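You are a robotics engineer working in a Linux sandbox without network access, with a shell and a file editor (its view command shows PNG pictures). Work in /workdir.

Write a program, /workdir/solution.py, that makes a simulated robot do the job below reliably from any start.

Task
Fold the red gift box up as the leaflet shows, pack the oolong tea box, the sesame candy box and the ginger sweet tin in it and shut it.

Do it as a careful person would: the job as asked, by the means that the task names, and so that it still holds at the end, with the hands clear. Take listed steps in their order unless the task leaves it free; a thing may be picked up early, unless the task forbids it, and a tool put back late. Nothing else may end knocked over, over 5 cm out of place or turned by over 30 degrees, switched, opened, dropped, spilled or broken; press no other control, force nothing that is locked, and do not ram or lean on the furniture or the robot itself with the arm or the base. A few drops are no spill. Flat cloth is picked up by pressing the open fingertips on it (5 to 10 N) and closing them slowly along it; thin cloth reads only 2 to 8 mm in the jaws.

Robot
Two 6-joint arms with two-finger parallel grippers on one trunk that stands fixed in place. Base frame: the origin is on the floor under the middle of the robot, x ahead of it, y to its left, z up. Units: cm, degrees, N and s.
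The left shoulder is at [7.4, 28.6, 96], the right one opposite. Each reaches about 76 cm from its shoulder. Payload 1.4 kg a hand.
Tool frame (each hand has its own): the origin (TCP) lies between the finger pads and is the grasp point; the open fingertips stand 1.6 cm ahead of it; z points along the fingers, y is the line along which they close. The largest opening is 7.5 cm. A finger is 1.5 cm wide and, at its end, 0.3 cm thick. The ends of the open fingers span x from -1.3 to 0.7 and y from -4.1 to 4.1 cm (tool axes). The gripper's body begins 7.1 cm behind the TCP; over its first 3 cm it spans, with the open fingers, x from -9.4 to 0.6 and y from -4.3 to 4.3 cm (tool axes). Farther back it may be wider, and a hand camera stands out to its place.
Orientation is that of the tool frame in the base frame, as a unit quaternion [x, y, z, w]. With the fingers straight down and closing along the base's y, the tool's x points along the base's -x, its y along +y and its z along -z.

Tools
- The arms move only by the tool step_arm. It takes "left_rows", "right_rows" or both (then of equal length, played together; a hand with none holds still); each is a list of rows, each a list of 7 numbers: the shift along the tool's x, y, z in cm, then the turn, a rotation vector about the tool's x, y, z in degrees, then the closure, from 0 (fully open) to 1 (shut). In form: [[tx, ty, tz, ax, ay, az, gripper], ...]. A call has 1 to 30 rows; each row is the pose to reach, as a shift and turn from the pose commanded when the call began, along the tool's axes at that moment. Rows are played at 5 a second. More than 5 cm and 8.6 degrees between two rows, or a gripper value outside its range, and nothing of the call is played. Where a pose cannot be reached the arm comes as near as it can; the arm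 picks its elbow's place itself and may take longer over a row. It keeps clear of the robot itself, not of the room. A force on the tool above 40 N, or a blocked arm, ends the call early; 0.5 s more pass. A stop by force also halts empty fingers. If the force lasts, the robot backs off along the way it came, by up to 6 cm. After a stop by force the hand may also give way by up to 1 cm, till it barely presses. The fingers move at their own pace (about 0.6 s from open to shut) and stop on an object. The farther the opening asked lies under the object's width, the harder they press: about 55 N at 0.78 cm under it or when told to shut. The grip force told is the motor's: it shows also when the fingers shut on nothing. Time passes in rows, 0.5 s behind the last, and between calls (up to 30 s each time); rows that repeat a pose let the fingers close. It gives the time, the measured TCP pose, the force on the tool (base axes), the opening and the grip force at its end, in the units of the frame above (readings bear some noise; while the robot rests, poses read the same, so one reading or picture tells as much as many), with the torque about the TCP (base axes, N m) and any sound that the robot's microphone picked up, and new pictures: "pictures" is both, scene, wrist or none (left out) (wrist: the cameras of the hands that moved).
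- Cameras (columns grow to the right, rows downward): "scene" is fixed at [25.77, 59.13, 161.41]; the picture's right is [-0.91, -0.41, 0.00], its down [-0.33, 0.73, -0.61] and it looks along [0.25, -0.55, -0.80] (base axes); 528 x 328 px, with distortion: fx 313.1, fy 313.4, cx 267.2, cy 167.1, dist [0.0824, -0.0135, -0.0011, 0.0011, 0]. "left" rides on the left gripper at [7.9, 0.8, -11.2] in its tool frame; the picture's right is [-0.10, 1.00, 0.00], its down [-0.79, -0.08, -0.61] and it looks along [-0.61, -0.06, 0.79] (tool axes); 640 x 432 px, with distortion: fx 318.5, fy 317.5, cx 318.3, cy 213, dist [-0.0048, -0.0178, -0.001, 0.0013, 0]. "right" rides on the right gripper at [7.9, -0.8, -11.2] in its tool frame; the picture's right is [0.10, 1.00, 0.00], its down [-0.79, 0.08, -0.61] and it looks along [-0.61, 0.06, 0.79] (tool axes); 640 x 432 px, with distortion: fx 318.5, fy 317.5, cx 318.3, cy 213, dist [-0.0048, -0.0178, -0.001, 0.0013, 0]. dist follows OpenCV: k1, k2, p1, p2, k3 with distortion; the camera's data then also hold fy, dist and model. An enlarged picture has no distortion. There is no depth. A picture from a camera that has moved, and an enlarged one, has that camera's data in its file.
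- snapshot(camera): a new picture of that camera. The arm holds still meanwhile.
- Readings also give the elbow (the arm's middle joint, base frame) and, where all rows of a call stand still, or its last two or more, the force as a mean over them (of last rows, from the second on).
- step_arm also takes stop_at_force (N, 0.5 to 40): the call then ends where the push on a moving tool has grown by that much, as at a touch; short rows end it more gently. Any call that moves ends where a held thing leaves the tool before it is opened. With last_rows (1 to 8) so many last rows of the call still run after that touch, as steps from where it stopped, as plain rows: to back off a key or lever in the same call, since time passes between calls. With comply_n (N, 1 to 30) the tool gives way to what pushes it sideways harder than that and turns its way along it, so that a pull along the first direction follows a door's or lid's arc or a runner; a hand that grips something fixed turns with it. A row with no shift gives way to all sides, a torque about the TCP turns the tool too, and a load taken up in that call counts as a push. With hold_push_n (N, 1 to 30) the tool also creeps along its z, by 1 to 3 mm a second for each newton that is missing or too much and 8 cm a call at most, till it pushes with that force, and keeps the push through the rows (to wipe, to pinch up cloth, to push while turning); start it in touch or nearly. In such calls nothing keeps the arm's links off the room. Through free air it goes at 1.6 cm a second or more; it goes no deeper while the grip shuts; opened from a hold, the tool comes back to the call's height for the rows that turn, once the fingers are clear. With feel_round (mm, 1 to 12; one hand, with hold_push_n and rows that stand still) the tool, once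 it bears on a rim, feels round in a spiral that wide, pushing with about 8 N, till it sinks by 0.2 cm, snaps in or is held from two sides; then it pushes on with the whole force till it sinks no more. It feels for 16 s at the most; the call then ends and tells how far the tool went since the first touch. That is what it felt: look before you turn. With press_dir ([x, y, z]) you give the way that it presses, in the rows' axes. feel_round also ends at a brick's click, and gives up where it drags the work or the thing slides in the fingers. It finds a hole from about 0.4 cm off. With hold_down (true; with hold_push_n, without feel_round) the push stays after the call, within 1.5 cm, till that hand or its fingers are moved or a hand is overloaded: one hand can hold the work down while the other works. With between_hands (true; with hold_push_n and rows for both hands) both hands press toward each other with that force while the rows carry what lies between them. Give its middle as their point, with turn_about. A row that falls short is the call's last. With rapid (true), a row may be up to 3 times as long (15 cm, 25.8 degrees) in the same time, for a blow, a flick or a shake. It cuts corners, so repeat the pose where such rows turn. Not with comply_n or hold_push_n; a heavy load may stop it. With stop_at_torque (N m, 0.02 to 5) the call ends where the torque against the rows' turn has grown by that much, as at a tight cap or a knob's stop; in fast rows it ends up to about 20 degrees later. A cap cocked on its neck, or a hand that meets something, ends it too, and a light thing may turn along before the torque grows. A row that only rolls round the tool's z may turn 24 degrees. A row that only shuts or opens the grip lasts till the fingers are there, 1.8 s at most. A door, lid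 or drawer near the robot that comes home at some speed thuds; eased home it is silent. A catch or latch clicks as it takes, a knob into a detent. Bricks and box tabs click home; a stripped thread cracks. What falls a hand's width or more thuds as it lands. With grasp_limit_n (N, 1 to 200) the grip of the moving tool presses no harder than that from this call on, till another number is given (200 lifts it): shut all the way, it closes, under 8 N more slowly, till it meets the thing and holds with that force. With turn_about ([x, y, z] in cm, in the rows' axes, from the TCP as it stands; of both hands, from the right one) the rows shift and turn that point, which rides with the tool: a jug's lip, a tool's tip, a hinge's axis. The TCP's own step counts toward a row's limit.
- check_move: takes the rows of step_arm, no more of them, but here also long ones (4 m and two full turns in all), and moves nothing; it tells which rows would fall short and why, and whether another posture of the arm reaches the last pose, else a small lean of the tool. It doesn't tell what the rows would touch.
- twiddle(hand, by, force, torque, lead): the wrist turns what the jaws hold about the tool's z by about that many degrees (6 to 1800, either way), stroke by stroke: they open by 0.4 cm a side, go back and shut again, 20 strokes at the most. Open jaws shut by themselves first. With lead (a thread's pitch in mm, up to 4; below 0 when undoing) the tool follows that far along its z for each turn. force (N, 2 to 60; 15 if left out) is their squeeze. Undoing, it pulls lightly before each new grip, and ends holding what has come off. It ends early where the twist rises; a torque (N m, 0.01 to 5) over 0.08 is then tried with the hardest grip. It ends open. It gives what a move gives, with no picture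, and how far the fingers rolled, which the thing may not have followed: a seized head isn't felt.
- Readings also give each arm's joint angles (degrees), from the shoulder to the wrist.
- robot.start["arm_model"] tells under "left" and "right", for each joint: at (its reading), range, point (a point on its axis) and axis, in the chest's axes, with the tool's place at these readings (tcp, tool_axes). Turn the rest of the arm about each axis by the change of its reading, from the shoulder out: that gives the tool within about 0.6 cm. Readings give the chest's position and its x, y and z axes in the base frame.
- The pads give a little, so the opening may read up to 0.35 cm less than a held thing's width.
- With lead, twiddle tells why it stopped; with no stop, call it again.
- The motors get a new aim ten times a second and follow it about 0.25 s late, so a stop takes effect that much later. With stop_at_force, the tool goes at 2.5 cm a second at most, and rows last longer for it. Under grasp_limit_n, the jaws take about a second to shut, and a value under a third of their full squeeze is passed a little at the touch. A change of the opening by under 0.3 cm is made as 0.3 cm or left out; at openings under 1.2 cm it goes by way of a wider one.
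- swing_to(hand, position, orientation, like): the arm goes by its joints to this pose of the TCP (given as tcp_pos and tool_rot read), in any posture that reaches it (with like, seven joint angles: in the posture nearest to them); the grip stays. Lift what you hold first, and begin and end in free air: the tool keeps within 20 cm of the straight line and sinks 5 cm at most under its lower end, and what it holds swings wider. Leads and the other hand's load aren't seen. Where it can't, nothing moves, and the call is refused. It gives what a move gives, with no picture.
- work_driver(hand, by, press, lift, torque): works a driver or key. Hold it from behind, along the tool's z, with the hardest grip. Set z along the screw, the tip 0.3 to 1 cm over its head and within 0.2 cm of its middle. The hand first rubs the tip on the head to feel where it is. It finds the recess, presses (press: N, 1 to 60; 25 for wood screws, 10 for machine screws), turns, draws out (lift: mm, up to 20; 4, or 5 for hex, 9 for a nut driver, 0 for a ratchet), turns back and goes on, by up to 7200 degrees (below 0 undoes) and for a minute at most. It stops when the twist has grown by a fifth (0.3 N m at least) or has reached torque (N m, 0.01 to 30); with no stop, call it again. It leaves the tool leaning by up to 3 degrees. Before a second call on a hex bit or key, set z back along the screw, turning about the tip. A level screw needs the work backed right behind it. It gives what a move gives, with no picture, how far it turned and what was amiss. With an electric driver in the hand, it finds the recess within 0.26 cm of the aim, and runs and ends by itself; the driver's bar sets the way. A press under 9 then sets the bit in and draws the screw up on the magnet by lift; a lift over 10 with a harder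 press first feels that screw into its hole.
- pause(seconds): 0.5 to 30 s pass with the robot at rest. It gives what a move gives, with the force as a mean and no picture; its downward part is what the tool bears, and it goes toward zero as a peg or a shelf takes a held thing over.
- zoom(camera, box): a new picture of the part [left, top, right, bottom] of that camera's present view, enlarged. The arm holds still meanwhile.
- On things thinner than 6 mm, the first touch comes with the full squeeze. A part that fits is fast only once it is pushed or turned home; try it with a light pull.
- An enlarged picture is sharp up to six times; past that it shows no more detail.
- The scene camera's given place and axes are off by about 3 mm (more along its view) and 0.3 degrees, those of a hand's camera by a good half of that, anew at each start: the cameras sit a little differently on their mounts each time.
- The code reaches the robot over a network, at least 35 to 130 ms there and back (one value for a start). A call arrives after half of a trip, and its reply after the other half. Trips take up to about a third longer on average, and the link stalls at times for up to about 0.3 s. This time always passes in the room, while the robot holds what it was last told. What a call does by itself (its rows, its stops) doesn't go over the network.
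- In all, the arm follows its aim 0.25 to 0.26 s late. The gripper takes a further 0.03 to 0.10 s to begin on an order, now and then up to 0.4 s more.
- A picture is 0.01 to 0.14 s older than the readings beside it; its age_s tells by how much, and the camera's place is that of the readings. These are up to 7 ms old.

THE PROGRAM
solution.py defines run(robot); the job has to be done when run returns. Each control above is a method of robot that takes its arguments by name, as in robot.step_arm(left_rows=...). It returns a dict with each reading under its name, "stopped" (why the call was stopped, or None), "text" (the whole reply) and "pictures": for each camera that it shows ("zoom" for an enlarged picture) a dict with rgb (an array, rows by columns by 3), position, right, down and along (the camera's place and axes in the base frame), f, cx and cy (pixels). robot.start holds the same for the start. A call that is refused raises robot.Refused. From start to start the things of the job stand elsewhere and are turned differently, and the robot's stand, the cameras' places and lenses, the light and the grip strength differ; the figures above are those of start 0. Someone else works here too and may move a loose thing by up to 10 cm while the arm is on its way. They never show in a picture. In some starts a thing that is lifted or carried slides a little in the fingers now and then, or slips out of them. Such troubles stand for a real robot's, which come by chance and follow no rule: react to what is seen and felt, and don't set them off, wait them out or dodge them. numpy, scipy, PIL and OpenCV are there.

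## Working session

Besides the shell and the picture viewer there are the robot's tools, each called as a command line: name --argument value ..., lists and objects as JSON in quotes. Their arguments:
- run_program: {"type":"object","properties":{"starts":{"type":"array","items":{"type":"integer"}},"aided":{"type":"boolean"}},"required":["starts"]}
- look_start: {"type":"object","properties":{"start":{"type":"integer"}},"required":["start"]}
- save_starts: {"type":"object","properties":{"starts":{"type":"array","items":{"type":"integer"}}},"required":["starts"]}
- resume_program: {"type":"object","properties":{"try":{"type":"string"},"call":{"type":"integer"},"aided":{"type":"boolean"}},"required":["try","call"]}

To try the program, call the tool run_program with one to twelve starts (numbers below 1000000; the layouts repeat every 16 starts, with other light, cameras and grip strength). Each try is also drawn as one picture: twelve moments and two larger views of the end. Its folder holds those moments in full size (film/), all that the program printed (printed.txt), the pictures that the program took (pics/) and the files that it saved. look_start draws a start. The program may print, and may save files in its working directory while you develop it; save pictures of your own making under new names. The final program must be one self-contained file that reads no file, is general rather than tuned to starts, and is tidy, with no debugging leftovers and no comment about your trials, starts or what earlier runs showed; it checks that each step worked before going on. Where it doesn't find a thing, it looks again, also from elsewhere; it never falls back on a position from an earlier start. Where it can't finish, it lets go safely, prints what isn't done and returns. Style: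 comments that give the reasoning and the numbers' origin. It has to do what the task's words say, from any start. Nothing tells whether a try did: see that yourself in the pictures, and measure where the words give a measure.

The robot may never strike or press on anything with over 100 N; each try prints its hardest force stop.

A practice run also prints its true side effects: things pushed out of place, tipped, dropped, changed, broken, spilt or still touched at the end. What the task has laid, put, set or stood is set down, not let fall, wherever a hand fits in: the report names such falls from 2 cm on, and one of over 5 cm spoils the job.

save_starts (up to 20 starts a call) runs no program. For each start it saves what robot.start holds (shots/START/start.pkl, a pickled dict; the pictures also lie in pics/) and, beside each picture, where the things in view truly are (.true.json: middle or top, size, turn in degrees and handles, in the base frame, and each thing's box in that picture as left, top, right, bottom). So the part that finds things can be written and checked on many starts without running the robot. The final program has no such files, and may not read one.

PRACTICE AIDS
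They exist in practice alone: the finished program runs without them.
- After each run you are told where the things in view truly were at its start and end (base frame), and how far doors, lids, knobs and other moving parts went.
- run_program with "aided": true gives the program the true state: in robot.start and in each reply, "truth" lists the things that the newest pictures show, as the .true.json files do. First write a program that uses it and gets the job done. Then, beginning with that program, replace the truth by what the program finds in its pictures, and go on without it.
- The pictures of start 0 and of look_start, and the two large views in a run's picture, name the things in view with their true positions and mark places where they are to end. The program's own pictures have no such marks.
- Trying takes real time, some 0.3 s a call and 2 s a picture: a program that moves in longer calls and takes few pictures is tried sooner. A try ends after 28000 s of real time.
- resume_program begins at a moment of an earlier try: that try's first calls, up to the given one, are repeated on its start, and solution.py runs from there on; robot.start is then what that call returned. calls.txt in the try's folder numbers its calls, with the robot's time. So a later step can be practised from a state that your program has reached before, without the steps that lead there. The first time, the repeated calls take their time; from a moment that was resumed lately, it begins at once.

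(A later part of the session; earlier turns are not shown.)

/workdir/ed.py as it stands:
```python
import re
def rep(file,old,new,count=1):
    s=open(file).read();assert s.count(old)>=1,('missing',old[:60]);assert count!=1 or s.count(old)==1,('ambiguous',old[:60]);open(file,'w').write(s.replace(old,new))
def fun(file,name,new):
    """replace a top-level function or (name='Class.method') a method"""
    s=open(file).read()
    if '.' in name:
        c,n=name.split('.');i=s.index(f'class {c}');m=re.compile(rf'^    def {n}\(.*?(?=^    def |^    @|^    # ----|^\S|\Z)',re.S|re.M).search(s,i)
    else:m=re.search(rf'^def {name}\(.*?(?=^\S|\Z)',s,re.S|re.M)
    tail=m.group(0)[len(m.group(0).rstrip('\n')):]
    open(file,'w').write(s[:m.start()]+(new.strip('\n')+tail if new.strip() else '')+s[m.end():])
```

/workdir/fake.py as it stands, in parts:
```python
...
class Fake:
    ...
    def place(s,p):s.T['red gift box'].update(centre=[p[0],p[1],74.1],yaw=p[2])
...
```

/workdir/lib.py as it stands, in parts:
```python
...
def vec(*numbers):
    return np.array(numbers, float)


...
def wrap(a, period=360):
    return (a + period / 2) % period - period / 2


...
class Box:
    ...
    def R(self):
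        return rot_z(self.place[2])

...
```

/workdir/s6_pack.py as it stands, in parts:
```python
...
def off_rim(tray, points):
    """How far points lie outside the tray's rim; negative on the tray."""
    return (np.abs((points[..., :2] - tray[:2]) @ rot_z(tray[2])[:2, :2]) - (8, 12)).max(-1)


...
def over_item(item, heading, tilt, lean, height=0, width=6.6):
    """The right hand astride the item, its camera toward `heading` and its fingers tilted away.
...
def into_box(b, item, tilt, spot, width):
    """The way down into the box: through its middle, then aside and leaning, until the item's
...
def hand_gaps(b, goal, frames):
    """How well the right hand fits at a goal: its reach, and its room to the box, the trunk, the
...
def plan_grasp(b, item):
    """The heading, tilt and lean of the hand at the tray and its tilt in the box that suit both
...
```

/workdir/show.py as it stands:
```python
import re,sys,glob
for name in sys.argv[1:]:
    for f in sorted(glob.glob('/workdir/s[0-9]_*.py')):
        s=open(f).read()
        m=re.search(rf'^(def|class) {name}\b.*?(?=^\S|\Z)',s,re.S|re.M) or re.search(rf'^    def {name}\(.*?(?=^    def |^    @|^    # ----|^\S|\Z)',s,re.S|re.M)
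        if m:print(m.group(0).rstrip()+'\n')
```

View /workdir/v.png

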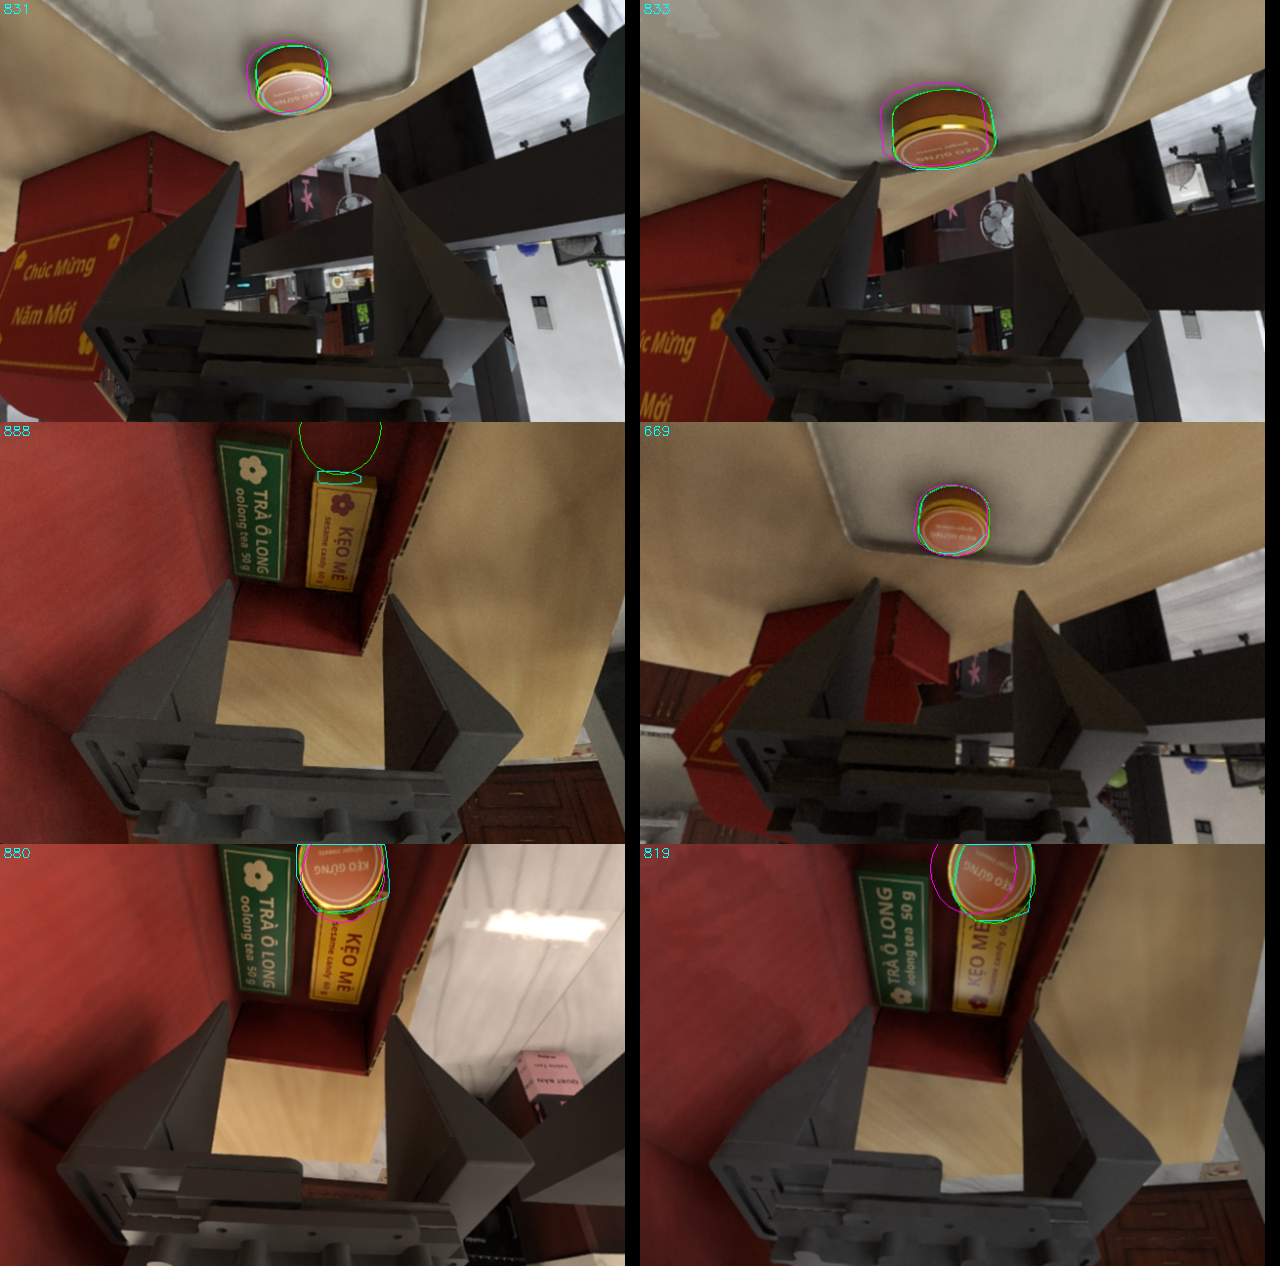

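```bash
cd /workdir; ls; python3 show.py plan_grasp over_box room hand_gaps clearance; cat t23.py
```

```text
__pycache__
all_scene.png
arm0.py
body.pkl
c1.py
c2.py
c3.py
core.py
d0.txt
d1.txt
dbg.py
dbg2.py
dbg3.py
dev.py
dg.py
dry.py
dry.txt
dump.py
e1.py
e2.py
ed.py
ev.py
ev2.py
f1.py
f2.py
f3.py
f4.py
f5.py
fake.py
items.py
iv.py
iv2.py
iv3.py
last.sh
leaf_all.png
lg.sh
lib.py
mk.sh
mos.py
offs.pkl
offs.py
offs2.py
old
p15.py
p16.py
pic.py
pics
pl.py
probe1.pkl
probe2.pkl
qs.py
rect.png
runs
s1_geo.py
s2_box.py
s3_see.py
s4_bot.py
s5_fold.py
s6_pack.py
s7_run.py
shots
show.py
solution.py
start0
t10.py
t11.py
t12.py
t13.py
t14.py
t15.py
t16.py
t17.py
t18.py
t19.py
t20.py
t21.py
t22.py
t23.py
t5.py
t6.py
t7.py
t8.py
t9.py
top.py
top2.py
v.png
vis.py
wall.py
def plan_grasp(b, item):
    """The heading, tilt and lean of the hand at the tray and its tilt in the box that suit both
    places best. Where the two tilts differ, the item comes level in the fingers as it is set down."""
    frames = b.box.frames()

    def cost(goals):
        gaps = np.array([hand_gaps(b, goal, frames) for goal in goals]).min(0)
        return (np.maximum(2 - gaps, 0) ** 2).sum()

    placing = {tilt: cost(into_box(b, item, tilt, item.spot, item.size[1] + 1)) for tilt in range(15, 41, 5)}
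    headings = range(0, 360, 30) if item.round else (item.place[3], item.place[3] + 180)
    plans = []
    for plan in itertools.product(headings, range(10, 41, 5), (0, 10, -10)):
        _, tilt, lean = plan
        goals = [over_item(item, *plan, z) for z in (0, 4, 8)]
        tips = goals[0].p + np.outer((3.7, -3.7), goals[0].R[:, 1])     # must not land on the tray's rim
        on_rim = max(3 - np.abs(off_rim(b.tray, tips) + .3).min(), 0)
        tried = sum(np.exp(-np.linalg.norm(wrap(vec(*plan) - old) / (50, 12, 25))) for old in item.plans)
        in_box, later = min((placing[t] + .03 * (t - tilt) ** 2, t) for t in placing)
        plans.append((in_box + cost(goals) + .02 * (abs(lean) + tilt) + .7 * on_rim ** 2 + 6 * tried, plan, later))
    return min(plans)[1:]

def over_box(b, item=None):
    """The camera looks ahead of the fingers, so for the box's right end it has to stand further back."""
    x, tilt = (5, 9) if item and item.spot[0] > 0 else (2.5, 14)
    return b.at((x, -1, 13), rot_x(4) @ aimed(180, tilt, 0), 0, PADS)

    def room(self, hand, q, closure, frames, other):
        """The least gap between an arm at joint angles q and everything else."""
        S = self.arm[hand].spheres(q, closure, self.load[hand])
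        gaps = [panel_gap(frames, S), sphere_gap(S, other) - .5, trunk_gap(S) + 1.5,
                (S[:, 2] - S[:, 3]).min() - TABLE - .3, q[2] / 6 - 1.5]
        return min(gaps if self.tray is None else gaps + [tray_gap(self.tray, S), furniture_gap(self.edge, S)])

def hand_gaps(b, goal, frames):
    """How well the right hand fits at a goal: its reach, and its room to the box, the trunk, the
    things on the table and the furniture."""
    q, miss = b.arm['right'].solve(goal.p, goal.R)
    S = b.arm['right'].spheres(q, goal.closure)
    return [b.arm['right'].slack(q) / 5 - 4 * miss, panel_gap(frames, S) + .5, 1.5 * trunk_gap(S),
            (S[20:, 2] - S[20:, 3]).min() - TABLE - 2.6, furniture_gap(b.edge, S)]

    def clearance(self, box):
        """Room between the card and the things around it."""
        points = border_points(box.frames())[0][::4]
        S = np.c_[points, np.zeros(len(points))]
        return min(tray_gap(self.tray, S), furniture_gap(self.edge, S))

from t14 import *
import time
for d in sorted(glob.glob('runs/08[67]_start*')):
    if not glob.glob(d+'/step9.pkl'):continue
    b=load(d,9);tr=pickle.load(open(d+'/step9.pkl','rb'))[5];out=[]
    for it in items():
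        t=tr[it.name];it.place=vec(*t['centre'][:2],74.4,t['yaw']);t0=time.process_time();plan,later=plan_grasp(b,it);dt=time.process_time()-t0
        g=np.array([hand_gaps(b,over_item(it,*plan,z),b.box.frames()) for z in (0,2,4,6,8)]).min(0)
        out.append('%3.0f %d %3d /%d %s %.0fs'%(wrap(plan[0]),plan[1],plan[2],later,np.minimum(g,9).round().astype(int),dt))
    print(d[-2:],' | '.join(out),np.array(hand_gaps(b,over_box(b,it),b.box.frames())).round())
```

```bash
cd /workdir; cat dry.py; cat s7_run.py; cat mk.sh
```

```text
"""kinematics-only dry run of lib.py: python3 dry.py STARTS"""
import json,pickle,sys,time
import lib
from lib import *
np.set_printoptions(precision=1,suppress=True,linewidth=200)
class Fake:
    class Refused(Exception):pass
    def __init__(s,n):
        s.start=pickle.load(open(f'/workdir/shots/{n}/start.pkl','rb'));T=s.T={}
        for c in('scene','left','right'):
            for t in json.load(open(f'/workdir/shots/{n}/pics/000_{c}.true.json'))['things']:T[t['name']]=t
        s.r=dict(s.start);s.n=s.rows=s.pics=s.t=0;s.told={};s.q={h:np.array(s.r[h+'_joint angles'])[Arm.JOINTS] for h in END};s.g=dict.fromkeys(END,0);s.w=.2
    def step_arm(s,left_rows=None,right_rows=None,**kw):
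        b=s.b;rows={h:x for h,x in(('left',left_rows),('right',right_rows)) if x};cmd=dict(b.command);w=np.zeros(6)+99;s.n+=1;F=b.box.frames() if b.box else {}
        n=len(list(rows.values())[0]);assert n<=30;s.t+=n/5+.6
        for i in range(n):
            for h in rows:
                r=np.array(rows[h][i]);p,R=b.command[h];new=(p+R@r[:3],R@from_vector(r[3:6]))
                assert np.linalg.norm(new[0]-cmd[h][0])<5 and np.linalg.norm(to_vector(new[1].T@cmd[h][1]))<8.6
                cmd[h]=new;s.g[h]=r[6];s.q[h]=b.arm[h].inverse(*new,s.q[h])[0]
            if i%2 and i<n-1:continue
            S={h:b.arm[h].spheres(s.q[h],s.g[h]) for h in END}
            for h in rows:
                a=b.arm[h];free=b.goal[h].raw
                w=np.minimum(w,[s.q[h][2]-14,np.minimum(s.q[h]-a.low,a.high-s.q[h]).min()-3,sphere_gap(S['left'],S['right'])-1,trunk_gap(S[h])-.3,
                   panel_gap(F,S[h])+.3 if free else 9,tray_gap(b.tray,S[h][np.r_[4:10,14:len(S[h])]] if s.packing else S[h])+1.5*s.packing if b.tray is not None else 9])
        if w.min()<0:
            f=sys._getframe(1)
            while f.f_code.co_name in('go','move','park','track','travel','play','approach'):f=f.f_back
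            k=f'{f.f_code.co_name}:{f.f_lineno}'+''.join(h[0] for h in rows);s.told[k]=np.minimum(s.told.get(k,99),w)
        s.r=dict(s.r,text='click',stopped=None)
        for h in END:
            p,R=cmd[h];q=s.q[h];g=b.goal.get(h)
            if g is not None and g.force is not None:p,R=g.p,g.R;q=b.arm[h].inverse(p,R,q)[0]
            s.r.update({h+'_tcp_pos':list(p),h+'_tool_rot':list(Rotation.from_matrix(R).as_quat()),h+'_joint angles':list(np.insert(q,2,0)),h+'_gripper_force':0,h+'_width':max(s.w,7.5*(1-s.g[h]))})
        return s.r
    def pause(s,seconds):s.t+=seconds;return s.r
def main(n):
    F=Fake(n);b=F.b=Bot(F);t=F.T['red gift box'];tr=F.T.get('gift tray') or F.T['sesame candy box'];F.packing=0
    def survey(b):b.park('left','right');b.box=Box([*t['centre'][:2],t['yaw']]);b.tray=vec(*tr['centre'][:2],tr['yaw']);b.edge=[21.5,16.5,21.5,20.5,22.5,22.5,21.5,22.5,16.5,21.5,17.5,27.5,31.5,21.5,17.5,21.5][n]
    def see(*hands,guess=(),moved=1):
        F.pics+=1+len(hands)
        for k,(a,_) in dict(guess).items():b.box.angles[k]={140:150,141:150,143:150,145:150,120:134}.get(a,a)
        if 'left back ear' in guess and b.angle('back wall')>140:b.box.angles.update({h+' back ear':-63 for h in END})
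        if 'tuck flap' in guess and guess['tuck flap'][0]==58:b.box.angles['lid']=-11
    def look(h):F.pics+=1
    def tracks(b,goal,slips):
        T=_t(b,goal,slips);F.next=T[2];return T
    def fb(b):b.box.place=F.next;F.drags+=1;F.pics+=4;return True
    def fi(b,it):x=F.T[it.name];it.place=vec(*x['centre'][:2],74.4,x['yaw']);F.w=it.size[1];F.packing=1
    F.drags=0;lib.survey=survey;b.see=see;b.look=look;lib.drag_tracks=tracks;lib.find_blank=fb;lib.find_item=fi;lib.fit_item=lambda *a,**k:True;b.view=lambda c:0
    b.learn=lambda *a:0;out=[];bp=b.best_place;b.best_place=lambda *a:out.append(bp(*a)) or out[-1];plans=[];lib.plan_grasp=lambda *a:plans.append(_pg(*a)) or plans[-1];t0=time.process_time()
    for what,step,*a in job():
        if step is tidy:continue
        if step is fold_wing:F.w=.2;F.packing=0
        try:step(b,*a)
        except Stuck as e:print('STUCK',what,e);break
    print(n,'calls',F.n,'pics',F.pics,'t %.0f'%F.t,'cpu %.0f'%(time.process_time()-t0),'drags',F.drags,*out,[tuple(int(x) for x in p) for p in plans])
    print('   ','; '.join(k+' '+' '.join('%s%.1f'%(nm,x) for nm,x in zip(('elbow','limit','arms','trunk','panel','tray'),w) if x<0) for k,w in F.told.items()))
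_t=drag_tracks;_pg=plan_grasp
for n in sys.argv[1:]:main(int(n))

# -------------------------------------------------------------------------------------- the job

def job():
    """The leaflet's order: long walls, then ears and side wall at each end, then the lid."""
    things = items()
    return [('lay the blank out', lay_out),
            ('raise the front wall', front_wall),
            ('raise the back wall', back_wall),
            *[(f'{what} on the {hand}', step, hand) for hand in ('right', 'left')
              for what, step in (('fold the ears in', end_ears), ('lock the side wall', end_wall))],
            ("fold the lid's tuck flap", fold_tuck),
            ('set the box ready for packing', make_ready),
            *[(f'pack the {item.name}', pack, item) for item in things],
            ("set the things clear of the lid's wings", check_packing, things),
            *[(f"fold the lid's {hand} wing", fold_wing, hand) for hand in END],
            ('shut the lid', shut)]


def hands_off(b):
    """Let go of the box and take both hands away."""
    b.grip = None
    for hand in END:
        if b.pose(hand)[0][2] < TABLE + 20:
            with contextlib.suppress(Bumped):
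                b.back_off(hand)
    b.park(*END)


def carry_out(b, step, *arguments):
    """Each step goes by what it sees of the box, so after a stop it can simply be begun again."""
    for _ in range(2):
        try:
            return step(b, *arguments)
        except (Bumped, b.robot.Refused):
            hands_off(b)
            if b.box:
                b.see(*END, moved=3)
    step(b, *arguments)


def run(robot):
    b, steps = Bot(robot), job()
    try:
        while steps:
            carry_out(b, *steps[0][1:])
            steps.pop(0)
        print('The box is folded, packed and shut.')
    except (Stuck, Bumped, robot.Refused) as trouble:
        reason = trouble if isinstance(trouble, Stuck) else 'an arm is stopped again and again'
        print(f'Giving up: {reason}. Not done: ' + '; '.join(step[0] for step in steps) + '.')
        try:
            hands_off(b)
        except (Bumped, robot.Refused):
            print('The hands could not be drawn back all the way.')
#!/bin/bash
# ./mk.sh [dev-settings]   final form, or with the practice appendix
cd /workdir
cat s1_geo.py s2_box.py s3_see.py s4_bot.py s5_fold.py s6_pack.py s7_run.py > lib.py
if [ $# -gt 0 ]; then (cat lib.py; echo; echo "$*"; cat dev.py) > solution.py; else cp lib.py solution.py; fi
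python3 -m py_compile solution.py
```

```bash
cd /workdir; cat s6_pack.py; python3 show.py trunk_gap
```

```text
# -------------------------------------------------------------------------------------- packing

PADS = vec(0, 0, .9)    # the middle of the pads' bearing on a low thing, in the tool frame
HOLD = 1.15             # its height over the thing's bottom, which leaves the tips 0.5 cm clear
WINGS = 8.7             # the lid's wings come down just beyond this X, at either end
PACK_PLACE = (40, 12, -122)


class Item:
    """A thing to pack: its size, and the spot in the box over which the hand lets it go.

    The three lie side by side, clear of where the wings and the tuck flap will come down; none may
    reach further to the right than its `limit`. The fingers thicken upward, so near a wall the
    hand has to lean away from it by `lean`.
    """

    def __init__(self, name, colour, size, spot, limit, lean):
        self.name, self.colour, self.size = name, colour, size
        self.spot, self.limit, self.lean = spot, limit, lean
        self.round = size[0] == size[1]
        self.place = None       # x, y, z of the middle of its bottom, and its heading
        self.level = None       # the height of what it lies on
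        self.tilt = None        # of the hand that brings it into the box
        self.plans = []         # heading, tilt and lean of the grasps that have come to nothing
        self.missed = []        # places at which the hand's camera has not found it

    def outline(self):
        if self.round:
            return self.size[0] / 2 * np.c_[cos(np.arange(0, 360, 15)), sin(np.arange(0, 360, 15))]
        return rectangle(*self.size[:2])

    def corners(self, place):
        flat = self.outline() @ rot_z(place[3])[:2, :2].T
        return np.vstack([np.c_[flat, np.full(len(flat), z)] for z in (0, self.size[2])]) + place[:3]


def items():
    return [Item('oolong tea box', 'green', (11.5, 4.6, 2.2), (-1, 2.9), WINGS, 17),
            Item('sesame candy box', 'yellow', (10, 4.4, 1.8), (-3.2, -2.1), 2.9, -17),
            Item('ginger sweet tin', 'orange', (4.9, 4.9, 1.8), (5.8, -1.7), WINGS, -14)]


def patch(view, item, expected):
    """The item's silhouette: the hull of its colour's blob near `expected`, which fills in print
    and glare. Glare turns the tin's lid pink, and its gold rim reads as yellow."""
    mask = view.colour(item.colour)
    if item.round:
        mask = np.maximum(mask, view.colour('pink') * cv2.dilate(expected, np.ones((9, 9), np.uint8)))
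    mask = cv2.morphologyEx(mask, cv2.MORPH_OPEN, np.ones((3, 3), np.uint8))
    if item.round:
        mask = np.maximum(mask, view.colour('yellow') * cv2.dilate(mask, np.ones((15, 15), np.uint8)))
    count, labels = cv2.connectedComponents(np.uint8(cv2.morphologyEx(mask, cv2.MORPH_CLOSE, np.ones((5, 5)))))
    nearness = np.exp(-cv2.distanceTransform(1 - expected, cv2.DIST_L2, 3) / 60)
    weights = np.bincount(labels.ravel(), (mask * nearness).ravel(), count)[1:]
    inside = np.bincount(labels.ravel(), expected.ravel(), count) / np.bincount(labels.ravel(), None, count).clip(1)
    silhouette = np.zeros(mask.shape, np.uint8)
    if count > 1:
        blobs = [1 + weights.argmax(), *(1 + np.flatnonzero(inside[1:] > .8))]
        cv2.fillConvexPoly(silhouette, cv2.convexHull(cv2.findNonZero(np.uint8(np.isin(labels, blobs)))), 1)
    return silhouette


def off_rim(tray, points):
    """How far points lie outside the tray's rim; negative on the tray."""
    return (np.abs((points[..., :2] - tray[:2]) @ rot_z(tray[2])[:2, :2]) - (8, 12)).max(-1)


def search_item(b, item, views, reach):
    """Look for the item's colour and shape on the table, up to `reach` cm from the tray."""
    beside_box = (np.abs((MAP - b.box.place[:2]) @ b.box.R[:2, :2]) > (12, 8)).any(2)
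    where = (MAP[..., 0] > b.edge + 1) & (MAP[..., 1] > -48) & (off_rim(b.tray, MAP) < reach) & beside_box
    for place in item.missed:
        where &= np.linalg.norm(MAP - place[:2], axis=2) > 5
    seen = np.max([view.from_above(view.colour(item.colour), 2) for view in views], 0) * where
    place, match = best_match(seen, -.3 * seen, [item.outline()], [0] if item.round else range(0, 180, 6))
    if match < .25:
        return False
    item.place = vec(*place[:2], TABLE + (.4 if off_rim(b.tray, place) < 0 else .15), place[2])
    item.level = item.place[2]
    return True


def fit_item(item, view, play=.9):
    """Fit the item's outline to its silhouette; tells whether the two agree. Its size in the picture
    gives its height too, within `play` cm of the expected, which makes up for the arm's own error."""
    camera = view.camera()

    def covered(points):
        hull = cv2.convexHull(np.int32(16 * project(camera, points).clip(-999, 1999)))
        return cv2.fillConvexPoly(np.zeros(view.red.shape, np.uint8), hull, 1, shift=4)

    def cost(place):
        """One less the overlap of the two, over their union. Glare may hide the top's colour."""
        corners = item.corners(place)
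        outline, top = covered(corners), covered(corners[len(corners) // 2:])
        both, glare = cv2.countNonZero(outline & mask), cv2.countNonZero(top & ~mask)
        union = cv2.countNonZero(outline) + cv2.countNonZero(mask) - both - .8 * glare
        off = abs(place[2] - item.level)
        return 1 - both / max(union, 1) + .01 * off ** 2 + max(off - play, 0)

    place, ray = item.place.copy(), item.place[:3] - camera['position']
    flat = [(1, 0, 0, 0), (0, 1, 0, 0)] + [(0, 0, 0, 10)] * (not item.round)
    for axes, sizes in ((flat, (3, 1.5, .7, .3)), (flat + [(*ray / np.linalg.norm(ray), 0)], (.6, .3, .15, .07))):
        mask = patch(view, item, covered(item.corners(place)))
        place = descend(cost, place, axes, sizes)
    if cost(place) > (.4 if play else .55) or mask.sum() < 300:
        return False
    item.place = place
    return True


def over_item(item, heading, tilt, lean, height=0, width=6.6):
    """The right hand astride the item, its camera toward `heading` and its fingers tilted away.
    Higher up it keeps to the camera's side, which brings the whole item into the picture."""
    heading += 0 if item.round else wrap(item.place[3] - heading, 180)
    R = rot_z(heading) @ rot_x(lean) @ aimed(180, tilt, 0)
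    place = item.place[:3] + rot_z(heading) @ (ramp(height, (1, 0), (8, 4)), 0, HOLD + height)
    return Goal(place - R @ PADS, R, closure_for(width))


def into_box(b, item, tilt, spot, width):
    """The way down into the box: through its middle, then aside and leaning, until the item's
    lower edge touches the floor. Tilted, the hand's broad back clears the left wall."""
    low = 2 * HALF_CARD + HOLD * cos(item.lean) + item.size[1] / 2 * abs(sin(item.lean))
    return [b.at((spot[0], y, z), rot_x(lean) @ aimed(180, tilt, 0), closure_for(width), PADS)
            for y, z, lean in ((-.8, 12, 4), (.2 * spot[1], 8, .2 * item.lean), (.6 * spot[1], 5.5, .6 * item.lean),
                               (spot[1], 4.2, item.lean), (spot[1], low, item.lean))]


def hand_gaps(b, goal, frames):
    """How well the right hand fits at a goal: its reach, and its room to the box, the trunk, the
    things on the table and the furniture."""
    q, miss = b.arm['right'].solve(goal.p, goal.R)
    S = b.arm['right'].spheres(q, goal.closure)
    return [b.arm['right'].slack(q) / 5 - 4 * miss, panel_gap(frames, S) + .5, 1.5 * trunk_gap(S),
            (S[20:, 2] - S[20:, 3]).min() - TABLE - 2.6, furniture_gap(b.edge, S)]


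def plan_grasp(b, item):
    """The heading, tilt and lean of the hand at the tray and its tilt in the box that suit both
    places best. Where the two tilts differ, the item comes level in the fingers as it is set down."""
    frames = b.box.frames()

    def cost(goals):
        gaps = np.array([hand_gaps(b, goal, frames) for goal in goals]).min(0)
        return (np.maximum(2 - gaps, 0) ** 2).sum()

    placing = {tilt: cost(into_box(b, item, tilt, item.spot, item.size[1] + 1)) for tilt in range(15, 41, 5)}
    headings = range(0, 360, 30) if item.round else (item.place[3], item.place[3] + 180)
    plans = []
    for plan in itertools.product(headings, range(10, 41, 5), (0, 10, -10)):
        _, tilt, lean = plan
        goals = [over_item(item, *plan, z) for z in (0, 4, 8)]
        tips = goals[0].p + np.outer((3.7, -3.7), goals[0].R[:, 1])     # must not land on the tray's rim
        on_rim = max(3 - np.abs(off_rim(b.tray, tips) + .3).min(), 0)
        tried = sum(np.exp(-np.linalg.norm(wrap(vec(*plan) - old) / (50, 12, 25))) for old in item.plans)
        in_box, later = min((placing[t] + .03 * (t - tilt) ** 2, t) for t in placing)
        plans.append((in_box + cost(goals) + .02 * (abs(lean) + tilt) + .7 * on_rim ** 2 + 6 * tried, plan, later))
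    return min(plans)[1:]


def find_item(b, item):
    """Search the scene and the right hand's view; failing that, look again from elsewhere.
    Tells whether the item is seen on the tray or the table."""
    x, y = b.tray[:2]
    lookouts = [(min(x, 46) - 9, y, 100), (32, -30, 98), (36, -12, 104), (30, -42, 100)]
    for place in (None, *lookouts):
        if place:
            b.travel('right', Goal(place, DOWN, 0))
        views = [b.view('scene'), b.view('right')]
        if any(search_item(b, item, views, reach) for reach in ((1, 12, 40) if place else (1,))):
            return True
    missed, item.missed = item.missed, []
    return bool(missed) and find_item(b, item)


def pick(b, item):
    """Home in on the item with the hand's camera and lift it with a light grip."""
    def over(*how):
        return over_item(item, *plan, *how)

    def shift():
        """By how much a new picture moves the item's corners; None if it does not show the item."""
        before = item.corners(item.place)
        if fit_item(item, b.view('right')):
            return np.abs(item.corners(item.place) - before).max()

    for _ in range(4):      # till it is seen where it was expected
        plan, tilt = plan_grasp(b, item)
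        b.travel('right', over(8))
        moved = shift()
        if moved is None or moved < 3:
            break
    for _ in range(4):
        if moved is not None and moved < 5:
            b.track('right', over(3.2), speed=2)
            moved = shift()
        if moved is None or moved < .7:
            break
    if moved is None or moved > 1.5:
        item.missed += [item.place] * (moved is None)
        item.place = None
        return
    b.track('right', over(2.8), over(1), over(0), speed=1.2)
    if b.pose('right')[0][2] < over(0).p[2] + .8:       # else a finger has landed on something
        b.move('right', *[over(0, 0)] * 8, grasp_limit_n=9)
    if abs(b.width('right') - item.size[1]) > .7:
        item.plans.append(plan)
        b.relax('right')
        b.move('right', *[over(0)] * 3, over(8))
        item.place = None
        return
    p, R, item.tilt = over(0).p, over(0).R, tilt
    b.load['right'] = [(*R.T @ (corner - p), .3) for corner in item.corners(item.place)]
    b.move('right', over(1, 0), over(5, 0), speed=1.5)


def let_item_go(b, item, spot, rise=0):
    """Slide the item along the floor till the hand is over the spot, open, and leave the box."""
    held, opened = ([goal.shifted((0, 0, rise)) for goal in into_box(b, item, item.tilt, spot, width)]
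                    for width in (0, item.size[1] + 1.1))
    b.track('right', held[-1], held[-1], speed=1)
    b.load['right'] = []
    b.move('right', *[opened[-1]] * 4)
    b.move('right', *opened[-2::-1], speed=1.5)
    b.relax('right')


def set_down(b, item):
    """Carry the item into the box, allowing for any slip in the fingers, and let it go."""
    b.approach('right', lambda: into_box(b, item, item.tilt, item.spot, 0)[0])
    p, R = b.pose('right')
    unslipped = vec(*p + R @ PADS - (0, 0, HOLD), b.box.place[2])
    item.place, item.level = unslipped.copy(), unslipped[2]
    fit_item(item, b.view('right'))
    if b.width('right') < 1:
        raise Dropped
    tipped = abs(item.place[3] - unslipped[3]) > 8      # the fit takes it for level, and so turns it
    along, _, up = np.clip((item.place - unslipped)[:3] @ b.box.R, (-2, 0, -.8), (2, 0, 0)) * (not tipped)
    spot = item.spot[0] - along, item.spot[1]
    # A long box goes down midway between the side walls, where it has room to come level if it has
    # tipped in the fingers. The hand then has to give way as the box pivots on its lower end.
    way = into_box(b, item, item.tilt, spot if item.round else (-1, spot[1]), 0)
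    b.track('right', *[goal.shifted((0, 0, -up)) for goal in way[1:]], speed=1.5)
    bottom = way[-1].shifted((0, 0, -up))
    for _ in range(5):
        lag = (b.pose('right')[0] - bottom.p) @ b.box.R
        if lag[2] < .9:
            break
        b.relax('right')
        bottom = bottom.shifted(np.clip(lag[0], -.7, .7) * b.box.R[:, 0])
        b.move('right', Goal(bottom.p, bottom.R, force=vec(0, 0, -5)), speed=1)
    let_item_go(b, item, spot, -up)


def look_in(b, item=None):
    """Look down into the box, which also sets the arm's offsets right for working in it."""
    b.approach('right', lambda: over_box(b, item))
    b.look('right')


def over_box(b, item=None):
    """The camera looks ahead of the fingers, so for the box's right end it has to stand further back."""
    x, tilt = (5, 9) if item and item.spot[0] > 0 else (2.5, 14)
    return b.at((x, -1, 13), rot_x(4) @ aimed(180, tilt, 0), 0, PADS)


def lies_in_box(b, item):
    """Whether the item is seen on the box's floor."""
    look_in(b, item)
    item.place = vec(*b.box.origin + b.box.R @ (*item.spot, 2 * HALF_CARD), b.box.place[2])
    item.level = item.place[2]
    if fit_item(item, b.view('right'), play=0) and (np.abs((item.place[:3] - b.box.origin) @ b.box.R)[:2] < (9, 6)).all():
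        return True
    item.place = None
    return False


def bring_in(b, item):
    """An item that slips out on the way is found and picked up again."""
    for _ in range(7):
        try:
            if not b.load['right']:
                if item.place is None and not find_item(b, item):
                    if item.tilt and lies_in_box(b, item):
                        return
                    raise Stuck(f'the {item.name} is nowhere to be seen')
                pick(b, item)
            if b.load['right']:
                set_down(b, item)
                if lies_in_box(b, item):
                    return
        except (Dropped, Bumped):
            if abs(b.width('right') - item.size[1]) > .7 or not b.load['right']:
                b.load['right'], item.place = [], None
            near_box = np.linalg.norm(b.tip('right')[:2]) < 18
            b.back_off('right')
            if near_box and item.tilt and not b.load['right'] and lies_in_box(b, item):
                return
    raise Stuck(f'the {item.name} cannot be brought into the box')


def slide_item(b, item):
    """Take the item again where it lies in the box, and slide it to its spot."""
    x, y, _ = (item.place[:3] - b.box.origin) @ b.box.R
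    at = x if item.round else np.clip(x, -3, 1)
    way = into_box(b, item, item.tilt, (at, y - ramp(item.lean, (-17, -.4), (17, .4))), item.size[1] + 1.6)
    b.travel('right', way[0])
    b.track('right', *way[1:], speed=1.5)
    b.move('right', *[Goal(way[-1].p, way[-1].R, 1)] * 8, grasp_limit_n=9)
    let_item_go(b, item, (at + item.spot[0] - x, item.spot[1]))


def pack(b, item):
    """See that the item lies in the box, and within its part of the floor."""
    for _ in range(3):
        if not (item.tilt and lies_in_box(b, item)):
            bring_in(b, item)
        x = (item.corners(item.place) - b.box.origin) @ b.box.R[:, 0]
        if -WINGS < x.min() and x.max() < item.limit:
            return
        attempt(b, 'right', slide_item, item)


def check_packing(b, things):
    """One thing may have pushed another aside."""
    for item in things[:-1]:
        item.limit = WINGS
        pack(b, item)


def make_ready(b):
    """Turn the box so that the right arm reaches into it along its length."""
    keys = [('right', into_box(b, item, 25, item.spot, 0)[i]) for item in items() for i in (0, -1)]
    keys += [('right', over_box(b)), ('right', Grip.pose(b.box, 'right', True))]
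    hold(b, 'right', b.best_place(PACK_PLACE, keys), wide=True)
    let_go(b)
    look_in(b)
def trunk_gap(S):
    """Room to the two shelves of the trunk that the arms refuse to come near."""
    x, y, z, r = S[:-6].T
    gaps = []
    for front, bottom, top, half in ((20.1, 86.8, 88.7, 45.5), (24.6, 82.8, 85.3, 48.4)):
        apart = [np.maximum(x - front, 0), np.maximum(top - z, z - bottom), np.maximum(abs(y) - half, 0)]
        gaps.append((np.linalg.norm(apart, axis=0) - r).min())
    return min(gaps)
```

```bash
cd /workdir; cat t18.py; cat t14.py; nproc
```

```text
import sys,numpy as np
from t14 import load
from lib import *
b=load('runs/087_start90',9)
it=items()[0];it.place=vec(34,-34,74.4,5);frames=b.box.frames()
np.set_printoptions(precision=1,suppress=True,linewidth=150)
print(plan_grasp(b,it),b.tray,b.edge,b.arm['right'].low,b.arm['right'].high)
for tilt in (0,10,15,25,35):
    print('tilt',tilt,'box',np.array([hand_gaps(b,g,frames) for g in into_box(b,it,tilt,it.spot,5.6)]).min(0))
    for h in (5,185):
        for lean in (0,15,-15):
            gs=[over_item(it,h,tilt,lean,z) for z in (0,3.2,8)]
            print('   ',h,lean,np.array([hand_gaps(b,g,frames) for g in gs]).min(0),b.arm['right'].solve(gs[0].p,gs[0].R)[0])
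from lib import *
import pickle,glob,sys
np.set_printoptions(precision=1,suppress=True,linewidth=200)
def load(d,s):
    st,M,box,g,goal,tr,ck=pickle.load(open(d+f'/step{s}.pkl','rb'))
    b=Bot.__new__(Bot);b.__dict__.update(st);b.arm={h:Arm(M['arm_model'][h],np.array(M['chest position']),h) for h in END}
    b.offsets={h:Offsets(b.arm[h]) for h in END}
    for h in END:
        for x in st['seen'][h]:b.offsets[h].add(*x)
    b.box=box and Box(*box);b.goal={};b.grip=None
    b.now={}
    for h in END:
        p,R=b.command[h];q=b.arm[h].solve(p,R)[0]
        b.now.update({h+'_tcp_pos':list(p),h+'_tool_rot':list(Rotation.from_matrix(R).as_quat()),h+'_joint angles':list(np.insert(q,2,0)),h+'_width':1})
    return b
if __name__=='__main__':
  for d in sorted(glob.glob('runs/086_start*')):
    for s,h in ((3,'right'),(5,'left')):
        try:b=load(d,s+1 if glob.glob(d+f'/step{s+1}.pkl') else s)
        except Exception as e:continue
        b.box.place=[vec(*map(float,re.search(r'\[(.*)\]',l).group(1).split())) for l in open(d+'/log.txt') if 'place end_ears' in l][(s-3)//2]
        a=load(d,s).angle(h+' back ear')
        G=[on_ear(b,h,'back',a,back=4.5,clear=1.8),on_ear(b,h,'back',a,back=2,clear=1.8),on_ear(b,h,'back',a,clear=1.5),on_ear(b,h,'back',a,1),on_ear(b,h,'back',-10,1),on_ear(b,h,'back',20,1),on_ear(b,h,'back',60,0,7)]
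        print(d[-2:],h,b.box.place,'%.0f'%a,np.array([b.arm[h].solve(*b.aim(h,g))[0][2] for g in G]),np.array([b.arm[h].solve(g.p,g.R)[0][2] for g in G[:2]]))
  print(b.arm['left'].low,b.arm['left'].high)
2
```

```bash
cd /workdir; cat > e3.py <<'EOF'
from ed import *
fun('s6_pack.py','plan_grasp','''def plan_grasp(b, item):
    """The heading, tilt and lean of the hand at the tray and its tilt in the box that suit both
    places best. Where the two tilts differ, the item comes level in the fingers as it is set down."""
    frames = b.box.frames()

    def cost(goals):
        """Gaps under 2 cm count; those under 0.5 cm are within the arm's own error, and count far more."""
        gaps = np.array([hand_gaps(b, goal, frames) for goal in goals]).min(0)
        return (np.maximum(2 - gaps, 0) ** 2).sum() + 12 * np.maximum(.5 - gaps[[0, 2, 4]], 0).sum()

    placing = {tilt: cost(into_box(b, item, tilt, item.spot, item.size[1] + 1)) for tilt in range(15, 41, 5)}
    headings = range(0, 360, 30) if item.round else (item.place[3], item.place[3] + 180)
    plans = []
    for plan in itertools.product(headings, range(10, 41, 5), (0, 10, -10)):
        _, tilt, lean = plan
        goal = over_item(item, *plan)
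        tips = goal.p + np.outer((3.7, -3.7), goal.R[:, 1])     # must not land on the tray's rim
        on_rim = max(3 - np.abs(off_rim(b.tray, tips) + .3).min(), 0)
        tried = sum(np.exp(-np.linalg.norm(wrap(vec(*plan) - old) / (50, 12, 25))) for old in item.plans)
        in_box, later = min((placing[t] + .02 * (t - tilt) ** 2, t) for t in placing)
        slant = .02 * (abs(lean) + tilt) + .01 * max(tilt - 28, 0) ** 2     # the camera sees little at a slant
        plans.append((in_box + slant + .7 * on_rim ** 2 + 6 * tried, plan, later))
    best = (np.inf,)
    for known, plan, later in sorted(plans):    # the arm's reach takes long to work out, so it comes last
        if known < best[0]:
            best = min(best, (known + cost([over_item(item, *plan, z) for z in (0, 4, 8)]), plan, later))
    return best[1:]
''')
EOF
python3 e3.py; ./mk.sh; sed -i "s/np.array(hand_gaps(b,over_box(b,it),b.box.frames())).round())/np.array(hand_gaps(b,over_box(b,it),b.box.frames())).round(1))/" t23.py; time python3 t23.py
```

```text
76 -166 20  10 /20 [3 9 9 4 9] 0s | -166 35   0 /40 [9 9 9 3 9] 0s | -90 15  10 /15 [5 9 9 4 9] 0s [ 3.7  3.3 16.  16.3 33.7]
78 102 20  10 /20 [4 9 1 4 9] 0s | 102 30   0 /35 [3 9 6 4 9] 0s | -180 15   0 /15 [9 9 8 5 9] 0s [ 3.   3.  13.5 16.3 27.6]
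79 -150 20 -10 /20 [9 9 9 4 9] 0s | -150 35   0 /40 [9 9 9 3 9] 0s | -90 30   0 /35 [8 3 9 4 9] 0s [ 3.4  2.  13.5 16.3 29.1]
80 125 20 -10 /20 [9 8 9 4 9] 0s | 125 35   0 /40 [9 9 9 3 9] 0s | -150 35   0 /40 [8 9 5 3 4] 0s [ 3.1  1.5 13.9 16.3 28.9]
81 -162 30  10 /30 [9 9 9 4 9] 0s | -162 35   0 /40 [9 7 9 3 9] 0s | -60 35   0 /40 [2 2 9 3 9] 0s [ 2.5 -0.5 16.8 16.3 23.9]
83 -78 20  10 /20 [6 9 9 4 9] 0s | -78 25   0 /25 [5 5 9 5 9] 0s | -180 20   0 /20 [9 2 5 5 9] 0s [ 3.6 -0.  13.2 16.3 29.2]
85 -175 20  10 /20 [9 9 4 4 8] 0s | -175 35   0 /40 [5 9 0 3 9] 0s | -90 35   0 /40 [5 9 9 3 8] 0s [ 3.1  1.5 13.8 16.3 28.9]
87 133 20 -10 /20 [9 7 9 4 9] 0s | 133 35   0 /40 [8 9 3 3 9] 0s | -120 25   0 /25 [7 9 2 5 8] 0s [ 3.5  2.2 13.3 16.3 29.7]
88 -76 20  10 /20 [5 7 9 4 9] 0s | -76 35   0 /40 [3 9 9 3 9] 0s | -150 35 -10 /40 [ 3  9 -1  3  9] 2s [ 3.5  1.7 12.9 16.3 27.1]
89 -132 20  10 /20 [9 9 9 4 9] 0s | -132 35   0 /40 [7 6 6 3 9] 0s | -60 35   0 /40 [2 3 5 3 9] 0s [ 3.7  1.6 13.2 16.3 29.2]
90 -175 15 -10 /20 [8 9 1 4 6] 1s | -175 35 -10 /35 [ 3  9 -1  3  9] 1s | -90 15   0 /15 [9 8 4 5 9] 0s [ 3.5 -0.6 13.2 16.3 27. ]
91 -93 10  10 /20 [-2  9  9  4  4] 2s |  87 35 -10 /40 [1 9 9 3 9] 0s | -180 35   0 /40 [9 9 9 3 9] 0s [ 3.5  1.  12.8 16.3 32.2]
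92 -166 20  10 /20 [3 9 9 4 9] 0s | -166 30   0 /30 [9 9 9 4 9] 0s | -90 30  10 /30 [6 9 9 4 9] 0s [ 3.9  0.7 14.5 16.3 34.4]
93 -95 20 -10 /20 [8 5 9 4 9] 0s | -95 35   0 /40 [8 6 9 3 9] 0s | -180 30   0 /35 [9 7 9 4 9] 0s [ 3.5  2.1 13.3 16.3 29.1]
94 102 20  10 /20 [4 9 1 4 9] 1s | 102 35   0 /40 [2 8 6 3 9] 0s | -180 35   0 /40 [7 9 2 3 9] 0s [ 3.5  0.7 13.2 16.3 27. ]
95 -150 20  10 /20 [9 9 9 4 9] 0s | -150 35   0 /40 [9 9 9 3 9] 0s | -60 30   0 /35 [2 4 9 4 9] 0s [ 3.3  2.1 13.6 16.3 29. ]
96 125 20  10 /20 [3 8 9 4 9] 0s | 125 35   0 /40 [9 9 9 3 9] 0s | -150 35   0 /40 [8 9 5 3 4] 0s [ 3.5  1.8 13.5 16.3 29.1]
97 -169 20  10 /20 [9 9 9 4 9] 0s | -169 30   0 /35 [9 7 9 4 9] 0s | -90 30   0 /30 [8 2 9 4 9] 0s [ 3.5  2.6 13.1 16.3 27. ]
98 -164 20 -10 /20 [9 9 6 4 9] 0s | -164 35   0 /40 [7 9 4 3 9] 0s | 120 35   0 /40 [9 9 9 3 9] 0s [ 2.9  1.1 14.  16.3 28.8]
real	0m24.298s
user	0m24.355s
sys	0m0.091s
```

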